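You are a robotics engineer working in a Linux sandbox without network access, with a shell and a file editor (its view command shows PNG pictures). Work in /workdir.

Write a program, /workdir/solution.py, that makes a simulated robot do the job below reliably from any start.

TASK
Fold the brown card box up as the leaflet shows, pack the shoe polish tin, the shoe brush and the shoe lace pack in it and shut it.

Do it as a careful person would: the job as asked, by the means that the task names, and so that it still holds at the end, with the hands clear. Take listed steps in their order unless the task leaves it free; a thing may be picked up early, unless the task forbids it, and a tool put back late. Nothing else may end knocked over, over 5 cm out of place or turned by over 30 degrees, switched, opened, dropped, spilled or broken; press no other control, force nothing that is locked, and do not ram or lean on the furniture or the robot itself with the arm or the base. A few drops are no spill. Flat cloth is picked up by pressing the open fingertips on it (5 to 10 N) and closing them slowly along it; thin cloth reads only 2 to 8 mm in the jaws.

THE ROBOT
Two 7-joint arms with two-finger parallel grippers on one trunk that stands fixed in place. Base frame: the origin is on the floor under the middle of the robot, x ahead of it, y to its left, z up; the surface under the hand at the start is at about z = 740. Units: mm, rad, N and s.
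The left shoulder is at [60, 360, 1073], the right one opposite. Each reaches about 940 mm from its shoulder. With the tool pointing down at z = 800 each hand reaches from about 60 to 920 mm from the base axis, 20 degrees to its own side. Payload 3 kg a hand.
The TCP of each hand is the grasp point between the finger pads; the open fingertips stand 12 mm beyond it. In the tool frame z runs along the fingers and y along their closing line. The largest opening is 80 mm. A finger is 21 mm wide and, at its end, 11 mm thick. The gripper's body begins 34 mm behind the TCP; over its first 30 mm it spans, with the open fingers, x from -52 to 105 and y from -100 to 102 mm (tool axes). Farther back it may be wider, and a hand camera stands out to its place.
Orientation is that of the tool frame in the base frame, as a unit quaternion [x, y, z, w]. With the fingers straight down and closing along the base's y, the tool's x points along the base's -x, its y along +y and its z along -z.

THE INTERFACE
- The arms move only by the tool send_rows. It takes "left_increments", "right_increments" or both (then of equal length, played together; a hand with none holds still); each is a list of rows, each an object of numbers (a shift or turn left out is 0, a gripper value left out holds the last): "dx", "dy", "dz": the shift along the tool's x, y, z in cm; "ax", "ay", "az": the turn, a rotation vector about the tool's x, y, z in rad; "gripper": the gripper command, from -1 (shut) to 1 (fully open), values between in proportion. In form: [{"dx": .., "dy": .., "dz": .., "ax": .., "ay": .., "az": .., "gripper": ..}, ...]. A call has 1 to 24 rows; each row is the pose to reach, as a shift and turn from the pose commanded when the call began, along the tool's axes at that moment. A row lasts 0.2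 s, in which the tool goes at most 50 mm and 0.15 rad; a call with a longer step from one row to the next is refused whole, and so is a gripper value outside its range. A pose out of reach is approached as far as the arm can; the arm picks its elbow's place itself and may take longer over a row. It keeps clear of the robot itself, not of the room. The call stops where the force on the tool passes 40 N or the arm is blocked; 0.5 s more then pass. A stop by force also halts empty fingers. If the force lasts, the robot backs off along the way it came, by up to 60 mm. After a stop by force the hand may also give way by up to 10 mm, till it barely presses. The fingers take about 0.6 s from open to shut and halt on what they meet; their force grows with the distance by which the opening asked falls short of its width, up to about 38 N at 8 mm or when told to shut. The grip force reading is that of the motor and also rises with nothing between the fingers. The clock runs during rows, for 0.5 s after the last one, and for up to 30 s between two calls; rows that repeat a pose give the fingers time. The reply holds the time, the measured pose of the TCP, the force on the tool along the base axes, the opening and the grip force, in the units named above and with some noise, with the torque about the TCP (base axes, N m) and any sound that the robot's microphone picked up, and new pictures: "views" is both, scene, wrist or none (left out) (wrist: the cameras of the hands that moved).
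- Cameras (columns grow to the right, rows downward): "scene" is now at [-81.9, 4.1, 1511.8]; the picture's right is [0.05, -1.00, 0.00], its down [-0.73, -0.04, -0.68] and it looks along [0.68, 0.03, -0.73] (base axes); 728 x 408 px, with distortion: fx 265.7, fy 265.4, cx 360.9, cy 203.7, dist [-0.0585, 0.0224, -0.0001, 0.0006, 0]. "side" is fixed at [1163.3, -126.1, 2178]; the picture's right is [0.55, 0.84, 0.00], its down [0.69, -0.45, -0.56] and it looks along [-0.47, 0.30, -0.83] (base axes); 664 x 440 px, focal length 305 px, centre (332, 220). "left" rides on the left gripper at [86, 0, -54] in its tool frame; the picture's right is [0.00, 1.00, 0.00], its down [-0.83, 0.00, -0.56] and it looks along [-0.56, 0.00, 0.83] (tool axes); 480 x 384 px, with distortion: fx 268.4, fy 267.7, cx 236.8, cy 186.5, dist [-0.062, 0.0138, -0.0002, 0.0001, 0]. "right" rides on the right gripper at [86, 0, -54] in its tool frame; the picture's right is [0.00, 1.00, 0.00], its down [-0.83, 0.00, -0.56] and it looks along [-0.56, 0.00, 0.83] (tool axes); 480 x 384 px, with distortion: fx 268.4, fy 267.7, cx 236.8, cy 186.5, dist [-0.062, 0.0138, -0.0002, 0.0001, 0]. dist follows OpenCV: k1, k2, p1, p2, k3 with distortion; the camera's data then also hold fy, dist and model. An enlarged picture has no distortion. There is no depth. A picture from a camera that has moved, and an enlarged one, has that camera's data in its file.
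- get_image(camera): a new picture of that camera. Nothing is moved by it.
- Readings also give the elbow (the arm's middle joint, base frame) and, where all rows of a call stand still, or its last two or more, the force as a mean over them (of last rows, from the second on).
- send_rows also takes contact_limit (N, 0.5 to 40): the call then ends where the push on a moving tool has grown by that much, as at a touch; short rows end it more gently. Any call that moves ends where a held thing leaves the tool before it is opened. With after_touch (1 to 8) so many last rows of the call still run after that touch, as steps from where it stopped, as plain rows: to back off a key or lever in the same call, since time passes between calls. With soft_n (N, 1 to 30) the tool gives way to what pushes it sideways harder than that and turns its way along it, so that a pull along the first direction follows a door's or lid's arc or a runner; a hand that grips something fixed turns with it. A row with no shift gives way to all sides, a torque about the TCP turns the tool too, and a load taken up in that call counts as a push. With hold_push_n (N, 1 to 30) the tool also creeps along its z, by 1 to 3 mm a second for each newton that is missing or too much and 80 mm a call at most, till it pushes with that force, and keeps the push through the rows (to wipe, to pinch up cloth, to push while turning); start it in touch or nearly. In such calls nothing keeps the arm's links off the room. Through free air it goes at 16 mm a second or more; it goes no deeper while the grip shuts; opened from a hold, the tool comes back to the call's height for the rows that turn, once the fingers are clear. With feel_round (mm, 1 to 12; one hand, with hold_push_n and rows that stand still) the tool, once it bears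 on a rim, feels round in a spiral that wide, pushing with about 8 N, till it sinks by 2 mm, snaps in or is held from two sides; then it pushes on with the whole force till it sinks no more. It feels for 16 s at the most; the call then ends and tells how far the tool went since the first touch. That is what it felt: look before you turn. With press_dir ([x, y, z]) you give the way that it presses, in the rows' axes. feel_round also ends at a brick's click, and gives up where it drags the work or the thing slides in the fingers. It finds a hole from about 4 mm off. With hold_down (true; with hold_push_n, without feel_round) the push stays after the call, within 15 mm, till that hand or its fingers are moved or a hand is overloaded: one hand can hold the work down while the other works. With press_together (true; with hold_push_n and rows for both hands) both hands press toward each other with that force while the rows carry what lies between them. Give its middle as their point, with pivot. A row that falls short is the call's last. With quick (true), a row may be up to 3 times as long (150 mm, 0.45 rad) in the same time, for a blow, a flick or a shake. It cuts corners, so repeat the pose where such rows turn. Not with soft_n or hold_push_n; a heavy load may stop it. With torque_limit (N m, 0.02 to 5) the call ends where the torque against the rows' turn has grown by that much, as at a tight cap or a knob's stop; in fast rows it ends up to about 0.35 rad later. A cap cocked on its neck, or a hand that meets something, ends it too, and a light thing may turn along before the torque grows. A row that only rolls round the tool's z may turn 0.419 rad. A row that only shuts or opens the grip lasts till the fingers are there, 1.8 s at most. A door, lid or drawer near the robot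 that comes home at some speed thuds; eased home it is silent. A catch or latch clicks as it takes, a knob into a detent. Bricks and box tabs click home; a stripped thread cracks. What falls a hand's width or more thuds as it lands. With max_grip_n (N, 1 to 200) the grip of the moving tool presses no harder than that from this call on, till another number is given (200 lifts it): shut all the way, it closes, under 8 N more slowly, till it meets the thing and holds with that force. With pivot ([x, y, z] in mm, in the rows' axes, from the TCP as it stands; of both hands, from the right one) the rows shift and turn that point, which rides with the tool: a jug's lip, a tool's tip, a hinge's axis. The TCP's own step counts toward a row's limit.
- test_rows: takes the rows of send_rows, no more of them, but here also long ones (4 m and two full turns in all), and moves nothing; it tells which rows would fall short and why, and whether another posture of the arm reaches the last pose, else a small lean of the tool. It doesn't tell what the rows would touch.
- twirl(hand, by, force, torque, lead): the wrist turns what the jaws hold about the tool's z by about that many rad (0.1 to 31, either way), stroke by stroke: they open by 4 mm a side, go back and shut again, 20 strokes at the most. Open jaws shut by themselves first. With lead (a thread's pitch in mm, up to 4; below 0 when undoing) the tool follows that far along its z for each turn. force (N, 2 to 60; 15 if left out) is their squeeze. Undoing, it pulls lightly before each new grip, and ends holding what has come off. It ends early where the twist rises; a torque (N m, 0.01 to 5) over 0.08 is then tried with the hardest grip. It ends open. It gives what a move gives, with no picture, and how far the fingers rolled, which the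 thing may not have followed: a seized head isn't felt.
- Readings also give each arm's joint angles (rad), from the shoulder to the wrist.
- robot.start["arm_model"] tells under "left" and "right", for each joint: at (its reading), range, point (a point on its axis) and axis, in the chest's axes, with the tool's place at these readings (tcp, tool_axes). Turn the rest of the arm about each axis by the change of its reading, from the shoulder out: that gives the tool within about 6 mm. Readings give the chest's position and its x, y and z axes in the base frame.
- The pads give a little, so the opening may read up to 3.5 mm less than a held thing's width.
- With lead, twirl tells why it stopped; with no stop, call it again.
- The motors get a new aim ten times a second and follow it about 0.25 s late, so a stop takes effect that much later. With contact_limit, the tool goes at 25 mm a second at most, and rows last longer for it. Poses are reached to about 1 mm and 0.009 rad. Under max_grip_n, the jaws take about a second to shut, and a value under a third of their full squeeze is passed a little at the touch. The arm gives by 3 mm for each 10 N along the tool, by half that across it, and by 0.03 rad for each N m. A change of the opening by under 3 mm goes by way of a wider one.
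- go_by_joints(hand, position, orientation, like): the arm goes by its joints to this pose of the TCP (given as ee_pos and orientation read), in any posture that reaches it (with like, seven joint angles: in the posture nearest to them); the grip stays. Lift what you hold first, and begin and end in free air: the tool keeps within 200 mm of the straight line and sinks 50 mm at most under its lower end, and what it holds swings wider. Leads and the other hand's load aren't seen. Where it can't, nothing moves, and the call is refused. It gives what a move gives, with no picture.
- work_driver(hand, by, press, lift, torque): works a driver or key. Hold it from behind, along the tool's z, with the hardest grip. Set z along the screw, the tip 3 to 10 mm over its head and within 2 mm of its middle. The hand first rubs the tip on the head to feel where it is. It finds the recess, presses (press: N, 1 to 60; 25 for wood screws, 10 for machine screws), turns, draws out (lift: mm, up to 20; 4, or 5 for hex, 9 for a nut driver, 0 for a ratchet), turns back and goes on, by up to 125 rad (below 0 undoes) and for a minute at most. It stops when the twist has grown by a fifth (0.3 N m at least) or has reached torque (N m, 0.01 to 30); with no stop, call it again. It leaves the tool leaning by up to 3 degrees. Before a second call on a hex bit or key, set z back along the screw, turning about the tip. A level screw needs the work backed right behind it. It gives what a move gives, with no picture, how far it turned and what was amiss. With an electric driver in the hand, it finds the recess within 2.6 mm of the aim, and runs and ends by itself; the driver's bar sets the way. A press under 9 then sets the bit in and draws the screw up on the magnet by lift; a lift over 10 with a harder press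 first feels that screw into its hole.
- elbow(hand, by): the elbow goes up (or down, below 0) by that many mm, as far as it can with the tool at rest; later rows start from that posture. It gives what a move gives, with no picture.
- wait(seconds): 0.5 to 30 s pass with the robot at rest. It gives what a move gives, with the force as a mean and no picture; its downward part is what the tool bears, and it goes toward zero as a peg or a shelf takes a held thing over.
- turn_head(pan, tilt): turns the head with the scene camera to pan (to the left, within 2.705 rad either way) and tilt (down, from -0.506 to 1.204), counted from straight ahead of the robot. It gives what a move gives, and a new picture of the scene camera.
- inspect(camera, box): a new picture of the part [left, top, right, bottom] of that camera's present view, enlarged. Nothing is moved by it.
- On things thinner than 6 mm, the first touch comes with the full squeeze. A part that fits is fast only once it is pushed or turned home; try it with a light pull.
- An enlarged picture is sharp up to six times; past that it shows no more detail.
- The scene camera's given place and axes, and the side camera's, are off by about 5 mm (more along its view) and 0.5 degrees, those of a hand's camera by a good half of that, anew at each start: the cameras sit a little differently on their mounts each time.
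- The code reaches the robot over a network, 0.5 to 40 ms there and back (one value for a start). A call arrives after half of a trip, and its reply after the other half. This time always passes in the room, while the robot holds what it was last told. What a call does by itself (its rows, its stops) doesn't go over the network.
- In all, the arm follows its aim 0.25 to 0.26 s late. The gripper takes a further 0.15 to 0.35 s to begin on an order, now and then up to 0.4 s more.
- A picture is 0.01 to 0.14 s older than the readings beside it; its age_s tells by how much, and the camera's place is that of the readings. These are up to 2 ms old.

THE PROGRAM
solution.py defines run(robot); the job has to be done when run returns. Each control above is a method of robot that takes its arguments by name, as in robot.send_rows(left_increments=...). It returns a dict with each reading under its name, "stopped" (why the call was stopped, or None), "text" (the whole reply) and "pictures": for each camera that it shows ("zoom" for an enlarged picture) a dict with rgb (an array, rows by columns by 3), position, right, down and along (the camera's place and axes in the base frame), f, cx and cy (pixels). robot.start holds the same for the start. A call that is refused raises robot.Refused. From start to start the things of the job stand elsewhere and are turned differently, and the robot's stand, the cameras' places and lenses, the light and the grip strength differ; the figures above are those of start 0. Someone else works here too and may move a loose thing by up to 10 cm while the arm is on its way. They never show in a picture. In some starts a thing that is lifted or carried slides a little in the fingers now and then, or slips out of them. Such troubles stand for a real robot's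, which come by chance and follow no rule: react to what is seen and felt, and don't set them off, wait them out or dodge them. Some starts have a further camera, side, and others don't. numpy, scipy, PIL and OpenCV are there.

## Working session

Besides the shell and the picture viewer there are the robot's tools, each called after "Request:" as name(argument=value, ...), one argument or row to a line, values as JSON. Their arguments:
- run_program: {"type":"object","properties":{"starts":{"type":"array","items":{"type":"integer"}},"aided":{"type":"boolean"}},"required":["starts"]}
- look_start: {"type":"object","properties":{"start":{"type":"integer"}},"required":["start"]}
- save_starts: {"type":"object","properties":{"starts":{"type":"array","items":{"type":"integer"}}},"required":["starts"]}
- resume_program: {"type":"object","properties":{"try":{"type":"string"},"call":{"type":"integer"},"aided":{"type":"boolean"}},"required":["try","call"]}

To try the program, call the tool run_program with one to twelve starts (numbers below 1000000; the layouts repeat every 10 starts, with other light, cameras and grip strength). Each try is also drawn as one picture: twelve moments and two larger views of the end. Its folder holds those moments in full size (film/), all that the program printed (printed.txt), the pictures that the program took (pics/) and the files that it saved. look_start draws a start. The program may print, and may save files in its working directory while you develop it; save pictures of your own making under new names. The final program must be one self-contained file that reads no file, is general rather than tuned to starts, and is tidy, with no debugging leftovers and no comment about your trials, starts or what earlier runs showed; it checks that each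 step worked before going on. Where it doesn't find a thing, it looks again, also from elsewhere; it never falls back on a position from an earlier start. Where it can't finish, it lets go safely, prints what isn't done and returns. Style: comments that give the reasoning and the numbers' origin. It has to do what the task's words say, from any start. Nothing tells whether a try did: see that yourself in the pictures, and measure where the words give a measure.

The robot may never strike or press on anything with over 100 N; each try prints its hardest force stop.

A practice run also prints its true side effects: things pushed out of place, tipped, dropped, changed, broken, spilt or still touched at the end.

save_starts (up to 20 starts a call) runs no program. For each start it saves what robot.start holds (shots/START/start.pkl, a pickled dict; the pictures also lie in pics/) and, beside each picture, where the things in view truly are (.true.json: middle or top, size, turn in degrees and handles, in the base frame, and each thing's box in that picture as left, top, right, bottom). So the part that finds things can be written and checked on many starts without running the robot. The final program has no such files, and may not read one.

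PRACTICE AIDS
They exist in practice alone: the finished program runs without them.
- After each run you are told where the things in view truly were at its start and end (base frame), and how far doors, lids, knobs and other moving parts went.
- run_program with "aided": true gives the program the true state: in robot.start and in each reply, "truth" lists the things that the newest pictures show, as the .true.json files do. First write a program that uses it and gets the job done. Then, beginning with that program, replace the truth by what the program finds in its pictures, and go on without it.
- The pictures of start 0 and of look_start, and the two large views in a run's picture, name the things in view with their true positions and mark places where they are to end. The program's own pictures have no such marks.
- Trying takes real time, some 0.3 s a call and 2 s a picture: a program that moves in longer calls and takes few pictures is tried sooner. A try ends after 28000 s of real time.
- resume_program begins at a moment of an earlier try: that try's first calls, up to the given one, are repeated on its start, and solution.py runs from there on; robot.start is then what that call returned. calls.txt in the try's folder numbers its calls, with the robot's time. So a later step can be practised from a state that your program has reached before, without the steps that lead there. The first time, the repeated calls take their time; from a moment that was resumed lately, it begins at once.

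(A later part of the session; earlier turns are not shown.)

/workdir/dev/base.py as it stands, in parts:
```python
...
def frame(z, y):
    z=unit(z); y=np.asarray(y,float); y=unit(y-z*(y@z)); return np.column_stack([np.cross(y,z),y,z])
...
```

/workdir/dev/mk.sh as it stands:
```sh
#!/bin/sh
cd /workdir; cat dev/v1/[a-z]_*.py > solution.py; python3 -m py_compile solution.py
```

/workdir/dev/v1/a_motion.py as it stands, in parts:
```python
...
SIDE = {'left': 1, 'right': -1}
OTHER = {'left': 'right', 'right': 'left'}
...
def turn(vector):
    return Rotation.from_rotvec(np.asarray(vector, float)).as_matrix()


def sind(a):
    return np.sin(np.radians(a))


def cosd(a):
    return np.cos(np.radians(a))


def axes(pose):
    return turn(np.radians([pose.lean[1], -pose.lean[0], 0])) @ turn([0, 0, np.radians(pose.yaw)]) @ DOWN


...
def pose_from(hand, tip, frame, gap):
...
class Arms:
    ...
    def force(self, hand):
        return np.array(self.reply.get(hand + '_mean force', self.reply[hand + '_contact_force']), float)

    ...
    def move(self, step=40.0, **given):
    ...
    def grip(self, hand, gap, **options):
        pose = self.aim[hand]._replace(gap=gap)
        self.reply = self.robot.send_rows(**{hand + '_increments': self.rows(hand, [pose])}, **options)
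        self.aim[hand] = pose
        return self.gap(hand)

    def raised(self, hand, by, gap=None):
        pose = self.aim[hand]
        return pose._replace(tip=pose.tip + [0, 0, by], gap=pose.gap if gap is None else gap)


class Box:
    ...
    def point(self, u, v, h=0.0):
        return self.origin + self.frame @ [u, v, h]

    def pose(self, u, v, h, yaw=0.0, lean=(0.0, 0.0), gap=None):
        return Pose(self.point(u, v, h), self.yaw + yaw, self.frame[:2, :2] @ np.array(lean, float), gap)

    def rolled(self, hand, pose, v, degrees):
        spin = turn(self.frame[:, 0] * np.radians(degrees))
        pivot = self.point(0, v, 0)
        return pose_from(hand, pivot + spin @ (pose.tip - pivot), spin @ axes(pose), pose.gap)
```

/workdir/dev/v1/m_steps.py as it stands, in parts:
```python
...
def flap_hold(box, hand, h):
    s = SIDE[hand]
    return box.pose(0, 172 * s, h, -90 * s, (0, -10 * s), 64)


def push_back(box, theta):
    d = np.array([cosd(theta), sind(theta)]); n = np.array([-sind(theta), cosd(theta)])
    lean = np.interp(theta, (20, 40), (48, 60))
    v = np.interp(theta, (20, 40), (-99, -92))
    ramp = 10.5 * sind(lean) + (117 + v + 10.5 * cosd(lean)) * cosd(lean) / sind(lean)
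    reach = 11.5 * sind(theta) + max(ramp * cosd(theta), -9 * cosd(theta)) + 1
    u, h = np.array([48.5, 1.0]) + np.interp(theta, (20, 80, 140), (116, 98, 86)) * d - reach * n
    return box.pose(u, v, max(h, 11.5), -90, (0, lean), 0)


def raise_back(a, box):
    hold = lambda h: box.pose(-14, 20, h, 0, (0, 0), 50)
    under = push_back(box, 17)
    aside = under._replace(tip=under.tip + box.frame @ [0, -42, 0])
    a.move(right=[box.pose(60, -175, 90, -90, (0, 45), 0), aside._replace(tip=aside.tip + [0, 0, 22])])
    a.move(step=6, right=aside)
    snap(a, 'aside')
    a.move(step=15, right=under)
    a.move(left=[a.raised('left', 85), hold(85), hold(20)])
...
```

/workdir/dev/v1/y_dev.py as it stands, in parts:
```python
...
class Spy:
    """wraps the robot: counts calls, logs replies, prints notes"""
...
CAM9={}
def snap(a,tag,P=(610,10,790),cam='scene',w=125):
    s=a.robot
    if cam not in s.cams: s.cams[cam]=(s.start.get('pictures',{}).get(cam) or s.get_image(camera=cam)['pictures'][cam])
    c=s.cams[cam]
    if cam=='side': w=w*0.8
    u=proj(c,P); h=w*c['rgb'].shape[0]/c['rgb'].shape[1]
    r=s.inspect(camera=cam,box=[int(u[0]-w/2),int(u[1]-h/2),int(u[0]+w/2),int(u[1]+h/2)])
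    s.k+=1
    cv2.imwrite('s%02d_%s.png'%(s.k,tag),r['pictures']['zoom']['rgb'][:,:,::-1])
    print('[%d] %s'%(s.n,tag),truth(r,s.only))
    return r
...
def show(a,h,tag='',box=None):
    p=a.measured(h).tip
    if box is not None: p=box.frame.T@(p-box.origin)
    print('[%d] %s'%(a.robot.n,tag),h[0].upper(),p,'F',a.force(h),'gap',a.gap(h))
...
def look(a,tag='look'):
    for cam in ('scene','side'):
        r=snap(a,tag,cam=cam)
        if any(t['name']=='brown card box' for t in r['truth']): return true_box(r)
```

Request:
resume_program(
  try="runs/020_start9",
  call=62,
  aided=true,
)

```text
start 9: the program ran to its end; ended at 152 s after 47 calls; force stops 1, the hardest at 45 N; side effects: none; picture: runs/021_start9/film.png
truly, at the start (base frame, mm): brown card box middle [613.0, -2.0, 741.0], turned -90.0 degrees; shoe polish tin middle [624.0, 334.0, 749.0], turned -86.0 degrees; brown card box inside top [617.0, -2.0, 742.0], turned -90.0 degrees; shoe brush middle [615.0, -334.0, 751.0], turned -88.0 degrees; shoe lace pack middle [728.0, -262.0, 749.0], turned -78.0 degrees; brown card box right front ear middle [541.0, -101.0, 741.0], turned to -0.0 degrees (shut 90.0, open 0.0); brown card box right inner wall middle [614.0, -165.0, 741.0], turned to -0.0 degrees (shut 90.0, open 0.0); brown card box right wall top middle [614.0, -137.0, 741.0], turned to -0.0 degrees (shut 90.0, open 0.0); brown card box left inner wall middle [613.0, 161.0, 741.0], turned to -0.0 degrees (shut 90.0, open 0.0); brown card box right outer wall middle [613.0, -109.0, 741.0], turned to -0.0 degrees (shut 90.0, open 0.0); brown card box left wall top middle [613.0, 134.0, 741.0], turned to -0.0 degrees (shut 90.0, open 0.0); brown card box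 left outer wall middle [613.0, 105.0, 741.0], turned to -0.0 degrees (shut 90.0, open 0.0); brown card box left front ear middle [540.0, 97.0, 741.0], turned to -0.0 degrees (shut 90.0, open 0.0); brown card box left back ear middle [686.0, 98.0, 741.0], turned to 0.0 degrees (shut 90.0, open 0.0); brown card box front wall middle [539.0, -2.0, 741.0], turned to 0.0 degrees (shut 90.0, open 0.0); brown card box right back ear middle [686.0, -101.0, 741.0], turned to 0.0 degrees (shut 90.0, open 0.0)
truly, at the end (base frame, mm): brown card box middle [597.0, 10.0, 741.0], turned -89.0 degrees; shoe polish tin middle [624.0, 334.0, 749.0], turned -86.0 degrees; brown card box inside top [601.0, 10.0, 742.0], turned -89.0 degrees; shoe brush middle [615.0, -334.0, 751.0], turned -88.0 degrees; shoe lace pack middle [728.0, -262.0, 749.0], turned -78.0 degrees; brown card box left inner wall middle [593.0, 173.0, 741.0], turned to 0.1 degrees (shut 90.0, open 0.0); brown card box left wall top middle [594.0, 146.0, 741.0], turned to -0.1 degrees (shut 90.0, open 0.0); brown card box right inner wall middle [601.0, -153.0, 741.0], turned to 0.1 degrees (shut 90.0, open 0.0); brown card box right wall top middle [600.0, -125.0, 741.0], turned to -0.1 degrees (shut 90.0, open 0.0); brown card box left outer wall middle [594.0, 117.0, 741.0], turned to 0.0 degrees (shut 90.0, open 0.0); brown card box left front ear middle [555.0, 89.0, 772.0], turned to 85.4 degrees (shut 90.0, open 0.0); brown card box left back ear middle [633.0, 98.0, 770.0], turned to 65.6 degrees (shut 90.0, open 0.0); brown card box right outer wall middle [599.0, -97.0, 741.0], turned to 0.0 degrees (shut 90.0, open 0.0); brown card box right lid wing middle [668.0, -75.0, 840.0], turned to 41.1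 degrees (shut 90.0, open 0.0); brown card box right back ear middle [636.0, -73.0, 770.0], turned to 74.8 degrees (shut 90.0, open 0.0); brown card box right front ear middle [559.0, -72.0, 772.0], turned to 82.6 degrees (shut 90.0, open 0.0)
truly, parts that move: brown card box right front ear turns from 90 (shut) to 0 (open) degrees: -0 at the start, -1.2 to 145.4 on the way, 82.6 at the end; brown card box right inner wall turns from 90 (shut) to 0 (open) degrees: -0 at the start, -0 to 0.2 on the way, 0.1 at the end; brown card box right wall top turns from 90 (shut) to 0 (open) degrees: -0 at the start, -0.2 to -0 on the way, -0.1 at the end; brown card box left inner wall turns from 90 (shut) to 0 (open) degrees: -0 at the start, -0 to 1.3 on the way, 0.1 at the end; brown card box right outer wall turns from 90 (shut) to 0 (open) degrees: -0 at the start, -0.4 to 2.3 on the way, 0 at the end; brown card box left wall top turns from 90 (shut) to 0 (open) degrees: -0 at the start, -0.2 to 1.5 on the way, -0.1 at the end; brown card box left outer wall turns from 90 (shut) to 0 (open) degrees: -0 at the start, -3.4 to 1.9 on the way, 0 at the end; brown card box left front ear turns from 90 (shut) to 0 (open) degrees: -0 at the start, -1.2 to 149 on the way, 85.4 at the end
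[65] look box[589, 10, 741] y2 t0 LbE=-2 LfE=-1 RLidw=14 RbE=-1
   NOTE 69 stopped in row 6 (left hand): the force on the tool passed its limit at 45 N (the readings are from after the stop); the commanded pose is now the measured one []
[69] hold L [  1.2 171.4   3.6] F [-3.3 -0.2  6.8] gap 63.4
[71] hook box[589, 11, 741] y2 t0 LbE=-1 LfE=-1 RLidw=85 RbE=74 RfE=-1
[75] hook box[592, 11, 741] y3 t0 LbE=-1 LfE=-1 RbE=35 RfE=72 fW=82
[77] hooked box[592, 11, 741] y3 t0 LbE=-1 LfE=-1 RLidw=41 RbE=35 RfE=34
[80] e75 box[592, 11, 743] y3 t1 LbE=-1 LfE=-1 LoW=1 RLidw=41 RbE=73 RfE=69
[81] in R [  0.2 -67.3  16. ] F [-0.1 -2.2 -0.1] gap 43.6
[82] e135 box[592, 11, 743] y3 t1 LbE=-1 LfE=-1 LoW=1 RbE=124 RfE=138 fW=78
[84] open R [  0.  -67.4  16. ] F [-0.2 -0.5  0.1] gap 57.5
[85] e150 box[592, 11, 742] y3 t1 LbE=-1 LfE=-1 LoW=1 RbE=132 RfE=145 fW=69
[88] look box[592, 11, 741] y3 t0 LbE=-1 LfE=-1 RLidw=41 RbE=75 RfE=83
[91] hold R [   0.7 -172.5    3.4] F [-6.1 -2.5 19.4] gap 63.3
[93] hook box[592, 11, 741] y3 t0 LbE=75 LfE=-1 RbE=75 RfE=83
[97] hook box[592, 11, 741] y3 t0 LbE=36 LfE=74 RbE=75 RfE=83 fW=85
[99] hooked box[592, 11, 741] y3 t0 LbE=36 LfE=35 RbE=75 RfE=83
[102] e75 box[592, 11, 741] y3 t0 LbE=74 LfE=72 RbE=75 RfE=83
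[103] in L [ 1.6 74.2 16.5] F [ 0.8 11.7  3.4] gap 44.0
[104] e135 box[595, 10, 744] y2 t2 LbE=110 LfE=123 LoW=-3 RbE=75 RfE=83 RoW=2 fW=81
[106] open L [ 0.7 71.5 16. ] F [0.3 8.1 2.8] gap 57.8
[107] e150 box[598, 10, 744] y1 t2 LbE=116 LfE=149 LoW=-3 RbE=75 RfE=83 RoW=2 fW=66
[110] look box[597, 10, 741] y1 t0 LbE=66 LfE=85 RLidw=41 RbE=75 RfE=83
```

```bash
cd /workdir
python3 - <<'E'
s=open('dev/v1/m_steps.py').read()
s=s[:s.index("def raise_back")]
s=s.replace("(20, 40), (-99, -92))","(20, 40), (-101, -96))")
s+='''def press(a, hand, touch, depth=6.5):
    """lands slowly at the pose where the fingertips just touch, then presses depth deeper"""
    at = lambda dz: touch._replace(tip=touch.tip + [0, 0, dz])
    a.move(step=12, **{hand: at(4)})
    for attempt in range(3):
        a.move(step=2, **{hand: at(-depth)})
        if a.force(hand)[2] > 1.3 * depth and not a.reply['stopped']:
            break
    show(a, hand, 'press')


def raise_back(a, box):
    hold = lambda h: box.pose(-14, 20, h, 0, (0, 0), 50)
    under = push_back(box, 17)
    aside = under._replace(tip=under.tip + box.frame @ [0, -42, 0])
    a.move(right=[box.pose(60, -175, 90, -90, (0, 45), 0), aside._replace(tip=aside.tip + [0, 0, 22])])
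    a.move(step=6, right=aside)
    a.move(step=15, right=under)
    a.move(left=[a.raised('left', 85), hold(85), hold(25)])
    press(a, 'left', hold(2))
    a.move(step=12, right=[push_back(box, t) for t in (25, 35, 50, 65, 78)])
    a.reply = a.robot.wait(seconds=1.5)
    a.move(step=20, right=[push_back(box, t) for t in (60, 45, 33)])
    a.move(left=[hold(75), flap_hold(box, 'left', 75)])
    finish_back(a, box)


def finish_back(a, box):
    press(a, 'left', flap_hold(box, 'left', 3.8), 8)
    a.move(step=15, right=[push_back(box, t) for t in (35, 45, 60, 80, 90, 100, 120, 135, 149)])
    a.reply = a.robot.wait(seconds=4)
    show(a, 'right', '149', box); snap(a, 'b149'); snap(a, 'b149', cam='side')
    a.move(step=20, right=[push_back(box, t) for t in (130, 115, 100, 90, 80, 66)])
    end = a.aim['right']
    a.move(right=end._replace(tip=end.tip + box.frame @ [0, -80, 0]))


def fold_ears(a, box, hand):
    s, other = SIDE[hand], OTHER[hand]
    def at(u, v, h, gap=0, lean=48):
        return box.pose(u, v * s, h, 90 * s, (0, -lean * s), gap)
    a.move(**{hand: at(25, 170, 70, 80), other: flap_hold(box, other, 60)})
    a.move(**{hand: at(25, 142, 32, 80), other: flap_hold(box, other, 20)})
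    press(a, other, flap_hold(box, other, 3.8), 8)
    a.move(step=8, **{hand: at(25, 117, 14, 80)})
    a.grip(hand, 30)
    a.move(step=8, **{hand: [at(12, 106, 14, 30), at(3, 94, 14, 30)]})
    snap(a, 'hook')
    a.move(step=25, **{hand: [at(18, 118, 16, 30), at(18, 142, 30, 30), at(-74, 142, 30, 0)]})
    a.move(step=10, **{hand: [at(-74, 118, 14), at(-48, 116, 14), at(-34, 106, 14), at(-28, 94, 14)]})
    snap(a, 'hook')
    a.move(step=20, **{hand: [at(-45, 125, 16), at(-45, 142, 30), at(0, 142, 30, 80)]})
    a.move(step=8, **{hand: [at(0, 125, 16, 80), at(0, 106, 15, 80, 54)]})
    a.grip(hand, 48)
    a.move(step=5, **{hand: at(0, 77, 15, 48, 54)})
    show(a, hand, 'in', box); snap(a, 'e120')
    a.grip(hand, 70)
    a.reply = a.robot.wait(seconds=3)
    show(a, hand, 'open', box); snap(a, 'e140')
    a.grip(hand, 44)
    a.move(step=15, **{hand: [at(0, 125, 22, 44, 54)]})
    a.move(**{hand: at(0, 170, 70, 44), other: flap_hold(box, other, 60)})


def front_pinch(box, hand, angle, r, gap, lean=28):
    """fingers astride the front wall standing at angle, tips r from its crease"""
    s = SIDE[hand]
    upright = box.pose(-48.5, 48 * s, 1 + r, -90 * s, (0, -lean * s), gap)
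    spin = turn(box.frame[:, 1] * np.radians(angle - 90))
    pivot = box.point(-48.5, 0, 1)
    return pose_from(hand, pivot + spin @ (upright.tip - pivot), spin @ axes(upright), gap)


def close_side(a, box, hand):
    s, other = SIDE[hand], OTHER[hand]
    front = box.angles.get('fW', 81)
    def scoop(alpha, r, lean):
        """side posture, the upper tip corner on the flap's outside r from the side crease"""
        w, h = np.array([-r * cosd(alpha) - sind(alpha), 1 + r * sind(alpha) - cosd(alpha)]) - 10.5 * np.array([cosd(lean), sind(lean)])
        return box.pose(-22, (81 - w) * s, h, 90 * s, (0, -lean * s), 0)
    def low(v, h):
        return box.pose(-22, v * s, h, 90 * s, (0, -36 * s), 0)
    def fork(w, h, tilt, gap):
        """fingers along v, the inner pad's tip corner at w inside the side crease"""
        w, h = np.array([w, h]) - gap / 2 * np.array([cosd(tilt), sind(tilt)])
        return box.pose(-6, (81 - w) * s, h, 0, (0, -tilt * s), gap)
    a.move(**{other: front_pinch(box, other, front, 90, 26), hand: low(210, 60)})
    a.move(step=15, **{other: front_pinch(box, other, front, 35, 26), hand: low(210, 13)})
    print('pinch', a.grip(other, 0))
    held = front_pinch(box, other, 89, 35, 0)
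    a.move(step=5, **{other: [held] + [box.rolled(other, held, -81 * s, t * s) for t in (4, 8)]})
    show(a, other, 'rolled', box); snap(a, 'rolled')
    a.move(step=12, **{hand: low(172, 13)})
    a.move(step=8, **{other: [box.rolled(other, held, -81 * s, 4 * s), held], hand: [low(172, 18), scoop(15, 86, 42)]})
    snap(a, 'under')
    a.move(step=10, **{hand: [scoop(30, 80, 52), scoop(45, 72, 58), scoop(60, 60, 60), scoop(75, 45, 60), scoop(91, 40, 60)]})
    a.reply = a.robot.wait(seconds=2)
    show(a, hand, 'up', box); snap(a, 'up')
    a.move(step=20, **{hand: [scoop(70, 48, 60), scoop(48, 70, 60), box.pose(-22, 190 * s, 45, 90 * s, (0, -55 * s), 0)]})
    snap(a, 'uprest')
    a.move(**{hand: [box.pose(-10, 215 * s, 60, 45 * s, (0, -35 * s), 34), fork(-115, 62, 27, 34)]})
    a.move(step=14, **{hand: [fork(-72, 60, 27, 34), fork(-42, 76, 27, 34), fork(-12, 84, 25, 34)]})
    show(a, hand, 't0', box); snap(a, 't0')
    a.move(step=8, **{hand: [fork(10, 80, 25, 34), fork(23, 68, 25, 34)]})
    show(a, hand, 't60', box); snap(a, 't60')
    a.move(step=6, **{hand: [fork(28, 56, 25, 34)]})
    show(a, hand, 't90', box); snap(a, 't90')
    a.move(step=6, **{hand: [fork(30, 43, 15, 34), fork(31, 26, 0, 34)]})
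    show(a, hand, 't130', box); snap(a, 't130')
    a.move(step=3, **{hand: [fork(28, 26, 0, 34)]})
    a.grip(hand, 22)
    a.move(step=5, **{hand: [fork(19, 24, 0, 22), fork(18, 12, 0, 22)]})
    show(a, hand, 't160', box); snap(a, 't160')
    a.move(step=3, **{hand: [fork(13.5, 12, 0, 22)]})
    a.grip(hand, 4)
    a.reply = a.robot.wait(seconds=1)
    show(a, hand, 'shut', box); snap(a, 'shut')
    a.grip(hand, 24); a.grip(other, 26)
    a.move(**{hand: a.raised(hand, 80), other: front_pinch(box, other, 89, 90, 26)})
    a.move(**{hand: box.pose(-30, 190 * s, 130, 0, (0, 0), 30), other: box.pose(-50, -190 * s, 130, 45 * s, (0, 0), 30)})
'''
open('dev/v1/m_steps.py','w').write(s)
s=open('dev/v1/y_dev.py').read()
s=s.replace("def snap(a,tag,P=(610,10,790)","def snap(a,tag,P=(595,10,790)")
open('dev/v1/y_dev.py','w').write(s)
E
cat > dev/v1/z_run.py <<'E'

def run(robot):
    a=Arms(Spy(robot,47))
    box=look(a)
    finish_back(a,box)
    box=look(a)
    fold_ears(a,box,'right')
    box=look(a)
    fold_ears(a,box,'left')
    box=look(a)
    close_side(a,box,'right')
    box=look(a)
E
dev/mk.sh
```

```text
(no output)
```

Request:
resume_program(
  try="runs/019_start9",
  call=47,
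  aided=true,
)

```text
start 9: the program ran to its end; ended at 201 s after 93 calls; force stops 0; side effects: none; picture: runs/022_start9/film.png
truly, at the start (base frame, mm): brown card box middle [613.0, -2.0, 741.0], turned -90.0 degrees; shoe polish tin middle [624.0, 334.0, 749.0], turned -86.0 degrees; brown card box inside top [617.0, -2.0, 742.0], turned -90.0 degrees; shoe brush middle [615.0, -334.0, 751.0], turned -88.0 degrees; shoe lace pack middle [728.0, -262.0, 749.0], turned -78.0 degrees; brown card box right front ear middle [541.0, -101.0, 741.0], turned to -0.0 degrees (shut 90.0, open 0.0); brown card box right inner wall middle [614.0, -165.0, 741.0], turned to -0.0 degrees (shut 90.0, open 0.0); brown card box right wall top middle [614.0, -137.0, 741.0], turned to -0.0 degrees (shut 90.0, open 0.0); brown card box left inner wall middle [613.0, 161.0, 741.0], turned to -0.0 degrees (shut 90.0, open 0.0); brown card box right outer wall middle [613.0, -109.0, 741.0], turned to -0.0 degrees (shut 90.0, open 0.0); brown card box left wall top middle [613.0, 134.0, 741.0], turned to -0.0 degrees (shut 90.0, open 0.0); brown card box left outer wall middle [613.0, 105.0, 741.0], turned to -0.0 degrees (shut 90.0, open 0.0); brown card box left front ear middle [540.0, 97.0, 741.0], turned to -0.0 degrees (shut 90.0, open 0.0); brown card box left back ear middle [686.0, 98.0, 741.0], turned to 0.0 degrees (shut 90.0, open 0.0); brown card box front wall middle [539.0, -2.0, 741.0], turned to 0.0 degrees (shut 90.0, open 0.0); brown card box right back ear middle [686.0, -101.0, 741.0], turned to 0.0 degrees (shut 90.0, open 0.0)
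truly, at the end (base frame, mm): brown card box middle [591.0, 12.0, 741.0], turned -88.0 degrees; shoe polish tin middle [624.0, 334.0, 749.0], turned -86.0 degrees; brown card box inside top [595.0, 12.0, 742.0], turned -88.0 degrees; shoe brush middle [615.0, -334.0, 751.0], turned -88.0 degrees; shoe lace pack middle [728.0, -262.0, 749.0], turned -78.0 degrees; brown card box right inner wall middle [596.0, -125.0, 771.0], turned to 1.4 degrees (shut 90.0, open 0.0); brown card box left inner wall middle [585.0, 175.0, 741.0], turned to 0.1 degrees (shut 90.0, open 0.0); brown card box right front ear middle [558.0, -80.0, 768.0], turned to 52.3 degrees (shut 90.0, open 0.0); brown card box left front ear middle [554.0, 98.0, 768.0], turned to 65.2 degrees (shut 90.0, open 0.0); brown card box right wall top middle [596.0, -121.0, 743.0], turned to 81.1 degrees (shut 90.0, open 0.0); brown card box left wall top middle [586.0, 147.0, 741.0], turned to 0.2 degrees (shut 90.0, open 0.0); brown card box right lid wing middle [679.0, -76.0, 835.0], turned to 16.6 degrees (shut 90.0, open 0.0); brown card box right outer wall middle [595.0, -95.0, 741.0], turned to -0.0 degrees (shut 90.0, open 0.0); brown card box right back ear middle [635.0, -74.0, 771.0], turned to 63.7 degrees (shut 90.0, open 0.0); brown card box left outer wall middle [587.0, 119.0, 741.0], turned to 0.0 degrees (shut 90.0, open 0.0); brown card box left back ear middle [629.0, 102.0, 770.0], turned to 59.8 degrees (shut 90.0, open 0.0)
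truly, parts that move: brown card box right front ear turns from 90 (shut) to 0 (open) degrees: -0 at the start, -1.2 to 117.3 on the way, 52.3 at the end; brown card box right inner wall turns from 90 (shut) to 0 (open) degrees: -0 at the start, -0 to 11.8 on the way, 1.4 at the end; brown card box right wall top turns from 90 (shut) to 0 (open) degrees: -0 at the start, -0.2 to 145.1 on the way, 81.1 at the end; brown card box left inner wall turns from 90 (shut) to 0 (open) degrees: -0 at the start, -0 to 0.6 on the way, 0.1 at the end; brown card box right outer wall turns from 90 (shut) to 0 (open) degrees: -0 at the start, -1.1 to 10 on the way, -0 at the end; brown card box left wall top turns from 90 (shut) to 0 (open) degrees: -0 at the start, -0.2 to 0.9 on the way, 0.2 at the end; brown card box left outer wall turns from 90 (shut) to 0 (open) degrees: -0 at the start, -4 to 7.6 on the way, 0 at the end; brown card box left front ear turns from 90 (shut) to 0 (open) degrees: -0 at the start, -1.2 to 114.8 on the way, 65.2 at the end
bE=76 RfE=-1
[70] hook box[590, 10, 741] y2 t0 LbE=-1 LfE=-1 RbE=36 RfE=74 fW=86
[74] in R [ -0.1 -79.1  16. ] F [ 0.3 -4.   0.5] gap 48.2
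[75] e120 box[590, 10, 743] y2 t1 LbE=-1 LfE=-1 LoW=1 RbE=105 RfE=109 fW=80
[77] open R [  0.3 -79.4  16.1] F [-0.3 -2.2  0.2] gap 69.7
[78] e140 box[590, 10, 743] y2 t1 LbE=-1 LfE=-1 LoW=1 RbE=113 RfE=117 RoW=-1 fW=63
[82] look box[590, 10, 741] y2 t0 LbE=-1 LfE=-1 RLidw=17 RbE=64 RfE=66
[86] press R [ 596.3 -162.2  743.5] F [-5.9 -3.3 18.5] gap 63.6
[90] hook box[590, 10, 743] y2 t2 LbE=77 LfE=-1 LoW=-2 RbE=64 RfE=66 RoW=2
[93] hook box[590, 10, 741] y2 t0 LWt=1 LbE=37 LfE=76 LoW=1 RbE=64 RfE=66 fW=90
[97] in L [ 1.9 79.5 15.3] F [1.5 6.7 1.6] gap 48.5
[98] e120 box[591, 10, 744] y2 t2 LbE=105 LfE=109 LoW=-4 RbE=64 RfE=66 RoW=2 fW=81
[100] open L [ 1.8 80.7 15.9] F [-0.7  2.7  0.3] gap 70.2
[101] e140 box[591, 10, 742] y2 t1 LbE=106 LfE=115 LoW=-2 RbE=64 RfE=66 RoW=1 fW=63
[105] look box[591, 11, 741] y2 t0 LbE=60 LfE=65 RLidw=17 RbE=64 RfE=66
pinch 1.5
[109] rolled L [-49.1  52.1  39.6] F [-0.2 -0.6  0.7] gap 1.5
[110] rolled box[591, 12, 752] y2 t8 LbE=60 LfE=65 LoW=8 RfE=66 bW=65 fW=89
[113] under box[592, 12, 741] y2 t0 LbE=60 LfE=65 LoW=1 RWt=12 RbE=64 RfE=66 RiW=12 RoW=10 bW=65 fW=88
[115] up R [-21.3 -86.9  32.4] F [-0.2 -0.2  0.9] gap 0.1
[116] up box[591, 12, 741] y2 t0 LbE=60 LfE=65 LoW=1 RLidw=17 RWt=145 RbE=84 RfE=87 RiW=7 fW=89
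[118] uprest box[591, 12, 741] y2 t0 LbE=60 LfE=65 LoW=1 RWt=82 RfE=66 RiW=2 bW=66 fW=89
[120] t0 R [  -5.3 -108.9   76.4] F [-0.4 -0.4  0.8] gap 34.1
[121] t0 box[591, 12, 741] y2 t0 LbE=60 LfE=65 LoW=1 RLidw=17 RWt=82 RbE=64 RfE=66 RiW=1 fW=89
[122] t60 R [ -5.9 -74.1  61. ] F [ 1.5 -0.1  0.1] gap 34.1
[123] t60 box[591, 12, 741] y2 t0 LbE=60 LfE=65 LoW=1 RLidw=17 RWt=82 RbE=64 RfE=66 RiW=1 fW=89
[124] t90 R [ -5.1 -68.9  50.4] F [ 0.8 -0.5  3. ] gap 34.0
[125] t90 box[591, 12, 741] y2 t0 LbE=60 LfE=65 LoW=1 RLidw=17 RWt=82 RbE=64 RfE=67 RiW=1 fW=90
[126] t130 R [ -3.7 -68.4  35.5] F [-0.9 -6.2 19. ] gap 33.6
[127] t130 box[590, 13, 741] y3 t0 LbE=60 LfE=65 RLidw=17 RWt=82 RbE=64 RfE=63 RiW=1 bW=66 fW=92
[130] t160 R [ -3.4 -73.7  18.4] F [ 1.7 -1.6 14.7] gap 22.5
[131] t160 box[590, 13, 741] y3 t0 LbE=60 LfE=65 RWt=82 RbE=64 RfE=57 RiW=1 bW=66 fW=92
[134] shut R [ -5.  -78.8  13.9] F [ 1.1 -0.7  5.7] gap 5.0
[135] shut box[591, 12, 741] y2 t0 LbE=60 LfE=65 RWt=81 RbE=64 RfE=50 RiW=1 bW=66 fW=89
[140] look box[591, 12, 741] y2 t0 LbE=60 LfE=65 RLidw=17 RWt=81 RbE=64 RfE=52 RiW=1
```

```bash
cd /workdir; cut -c1-170 runs/022_start9/printed.txt | head -24
```

```text
[49] look box[590, 11, 741] y2 t0 LfE=-1 Lid=1 RLidw=2 bW=38
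[51] press L [584.1 182.7 743.4] F [-4.4  1.9 18.3] gap 63.2
[53] 149 R [-17.6 -96.4  58.1] F [ 1.4 -0.5 -0.1] gap 0.0
[54] b149 box[588, 11, 747] y2 t3 LWt=1 LbE=-3 LfE=-1 LoW=2 RLidw=34 RbE=-1 RfE=-1
[56] b149 box[588, 11, 747] y2 t3 LWt=1 LbE=-3 LfE=-1 LoW=2 RLidw=34 RbE=-1 RfE=-1
[59] look box[589, 10, 741] y2 t0 LbE=-1 LfE=-1 RLidw=17 RbE=-1
[63] press L [583.1 182.1 743.3] F [-8.1  1.5 18.7] gap 63.3
[67] hook box[589, 10, 742] y2 t0 LbE=-1 LfE=-1 RLidw=18 RbE=76 RfE=-1
[70] hook box[590, 10, 741] y2 t0 LbE=-1 LfE=-1 RbE=36 RfE=74 fW=86
[74] in R [ -0.1 -79.1  16. ] F [ 0.3 -4.   0.5] gap 48.2
[75] e120 box[590, 10, 743] y2 t1 LbE=-1 LfE=-1 LoW=1 RbE=105 RfE=109 fW=80
[77] open R [  0.3 -79.4  16.1] F [-0.3 -2.2  0.2] gap 69.7
[78] e140 box[590, 10, 743] y2 t1 LbE=-1 LfE=-1 LoW=1 RbE=113 RfE=117 RoW=-1 fW=63
[82] look box[590, 10, 741] y2 t0 LbE=-1 LfE=-1 RLidw=17 RbE=64 RfE=66
[86] press R [ 596.3 -162.2  743.5] F [-5.9 -3.3 18.5] gap 63.6
[90] hook box[590, 10, 743] y2 t2 LbE=77 LfE=-1 LoW=-2 RbE=64 RfE=66 RoW=2
[93] hook box[590, 10, 741] y2 t0 LWt=1 LbE=37 LfE=76 LoW=1 RbE=64 RfE=66 fW=90
[97] in L [ 1.9 79.5 15.3] F [1.5 6.7 1.6] gap 48.5
[98] e120 box[591, 10, 744] y2 t2 LbE=105 LfE=109 LoW=-4 RbE=64 RfE=66 RoW=2 fW=81
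[100] open L [ 1.8 80.7 15.9] F [-0.7  2.7  0.3] gap 70.2
[101] e140 box[591, 10, 742] y2 t1 LbE=106 LfE=115 LoW=-2 RbE=64 RfE=66 RoW=1 fW=63
[105] look box[591, 11, 741] y2 t0 LbE=60 LfE=65 RLidw=17 RbE=64 RfE=66
pinch 1.5
[109] rolled L [-49.1  52.1  39.6] F [-0.2 -0.6  0.7] gap 1.5
```

```bash
cd /workdir && ls dev dev/v1 runs && cat dev/v1/a_motion.py
```

```text
dev:
base.py
e1.py
kin.py
lg.py
mk.sh
mont.py
v1
vt.py

dev/v1:
a_motion.py
m_steps.py
y_dev.py
z_run.py

runs:
002_start0
003_start9
004_start9
005_start9
006_start9
007_start9
008_start9
009_start9
010_start9
011_start9
012_start9
013_start9
014_start9
015_start9
016_start9
017_start9
018_start9
019_start9
020_start9
021_start9
022_start9
import numpy as np
import cv2
from collections import namedtuple
from scipy.spatial.transform import Rotation

SIDE = {'left': 1, 'right': -1}
OTHER = {'left': 'right', 'right': 'left'}
DOWN = np.diag([-1.0, 1.0, -1.0])
TIP = 12.0
CARD = 2.0

Pose = namedtuple('Pose', 'tip yaw lean gap')


class Failure(Exception):
    pass


def turn(vector):
    return Rotation.from_rotvec(np.asarray(vector, float)).as_matrix()


def sind(a):
    return np.sin(np.radians(a))


def cosd(a):
    return np.cos(np.radians(a))


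def axes(pose):
    return turn(np.radians([pose.lean[1], -pose.lean[0], 0])) @ turn([0, 0, np.radians(pose.yaw)]) @ DOWN


def blend(a, b, t):
    gap = b.gap if a.gap is None or b.gap is None else a.gap + (b.gap - a.gap) * t
    return Pose(a.tip + (b.tip - a.tip) * t, a.yaw + (b.yaw - a.yaw) * t, a.lean + (b.lean - a.lean) * t, gap)


def pose_from(hand, tip, frame, gap):
    z = frame[:, 2]
    slant = np.hypot(z[0], z[1])
    lean = np.degrees(np.arctan2(slant, -z[2])) * z[:2] / max(slant, 1e-9)
    flat = turn(np.radians([lean[1], -lean[0], 0])).T @ frame @ DOWN
    yaw = np.degrees(np.arctan2(flat[1, 0], flat[0, 0]))
    middle = -50.0 * SIDE[hand]
    return Pose(np.asarray(tip, float), (yaw - middle + 180) % 360 - 180 + middle, lean, gap)


class Arms:
    def __init__(self, robot):
        self.robot = robot
        self.reply = robot.start
        self.aim = {hand: self.measured(hand, self.gap(hand)) for hand in SIDE}

    def measured(self, hand, gap=None):
        frame = Rotation.from_quat(self.reply[hand + '_orientation']).as_matrix()
        return pose_from(hand, np.array(self.reply[hand + '_ee_pos']) + TIP * frame[:, 2], frame, gap)

    def gap(self, hand):
        return float(self.reply[hand + '_finger_gap'])

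    def force(self, hand):
        return np.array(self.reply.get(hand + '_mean force', self.reply[hand + '_contact_force']), float)

    def rows(self, hand, poses):
        frame = axes(self.aim[hand])
        origin = self.aim[hand].tip - TIP * frame[:, 2]
        rows = []
        for pose in poses:
            goal = axes(pose)
            shift = frame.T @ (pose.tip - TIP * goal[:, 2] - origin) / 10
            spin = Rotation.from_matrix(frame.T @ goal).as_rotvec()
            row = dict(zip(('dx', 'dy', 'dz', 'ax', 'ay', 'az'), map(float, np.r_[shift, spin])))
            if pose.gap is not None:
                row['gripper'] = float(np.clip(pose.gap / 40 - 1, -1, 1))
            rows.append(row)
        return rows

    def steps(self, a, b, step):
        spin = Rotation.from_matrix(axes(a).T @ axes(b)).magnitude()
        spin = max(spin, np.radians(np.hypot(abs(b.yaw - a.yaw), np.linalg.norm(b.lean - a.lean))))
        return int(max(1, np.ceil(np.linalg.norm(b.tip - a.tip) / step), np.ceil(spin / 0.135)))

    def move(self, step=40.0, **given):
        ways = {hand: given.pop(hand) for hand in SIDE if hand in given}
        ways = {hand: [way] if isinstance(way, Pose) else list(way) for hand, way in ways.items()}
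        legs = max(len(way) for way in ways.values())
        paths = {hand: [] for hand in ways}
        at = {hand: self.aim[hand] for hand in ways}
        for leg in range(legs):
            goal = {hand: way[min(leg, len(way) - 1)] for hand, way in ways.items()}
            count = max(self.steps(at[hand], goal[hand], step) for hand in ways)
            for hand in ways:
                paths[hand] += [blend(at[hand], goal[hand], (k + 1) / count) for k in range(count)]
            at = goal
        total = len(next(iter(paths.values())))
        for first in range(0, total, 24):
            part = {hand: path[first:first + 24] for hand, path in paths.items()}
            options = dict(given)
            if first + 24 < total:
                options.pop('views', None)
            self.reply = self.robot.send_rows(**{hand + '_increments': self.rows(hand, poses) for hand, poses in part.items()}, **options)
            if self.reply['stopped'] or 'out of reach' in self.reply['text']:
                for hand in SIDE if self.reply['stopped'] else part:
                    self.aim[hand] = self.measured(hand, self.aim[hand].gap)
                return False
            for hand, poses in part.items():
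                gap = self.aim[hand].gap if poses[-1].gap is None else poses[-1].gap
                self.aim[hand] = poses[-1]._replace(gap=gap)
        return True

    def grip(self, hand, gap, **options):
        pose = self.aim[hand]._replace(gap=gap)
        self.reply = self.robot.send_rows(**{hand + '_increments': self.rows(hand, [pose])}, **options)
        self.aim[hand] = pose
        return self.gap(hand)

    def raised(self, hand, by, gap=None):
        pose = self.aim[hand]
        return pose._replace(tip=pose.tip + [0, 0, by], gap=pose.gap if gap is None else gap)


class Box:
    def __init__(self, origin, yaw, angles=None):
        self.origin, self.yaw, self.angles = np.array(origin, float), float(yaw), angles or {}
        self.frame = turn([0, 0, np.radians(yaw)])

    def point(self, u, v, h=0.0):
        return self.origin + self.frame @ [u, v, h]

    def pose(self, u, v, h, yaw=0.0, lean=(0.0, 0.0), gap=None):
        return Pose(self.point(u, v, h), self.yaw + yaw, self.frame[:2, :2] @ np.array(lean, float), gap)

    def rolled(self, hand, pose, v, degrees):
        spin = turn(self.frame[:, 0] * np.radians(degrees))
        pivot = self.point(0, v, 0)
        return pose_from(hand, pivot + spin @ (pose.tip - pivot), spin @ axes(pose), pose.gap)
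```

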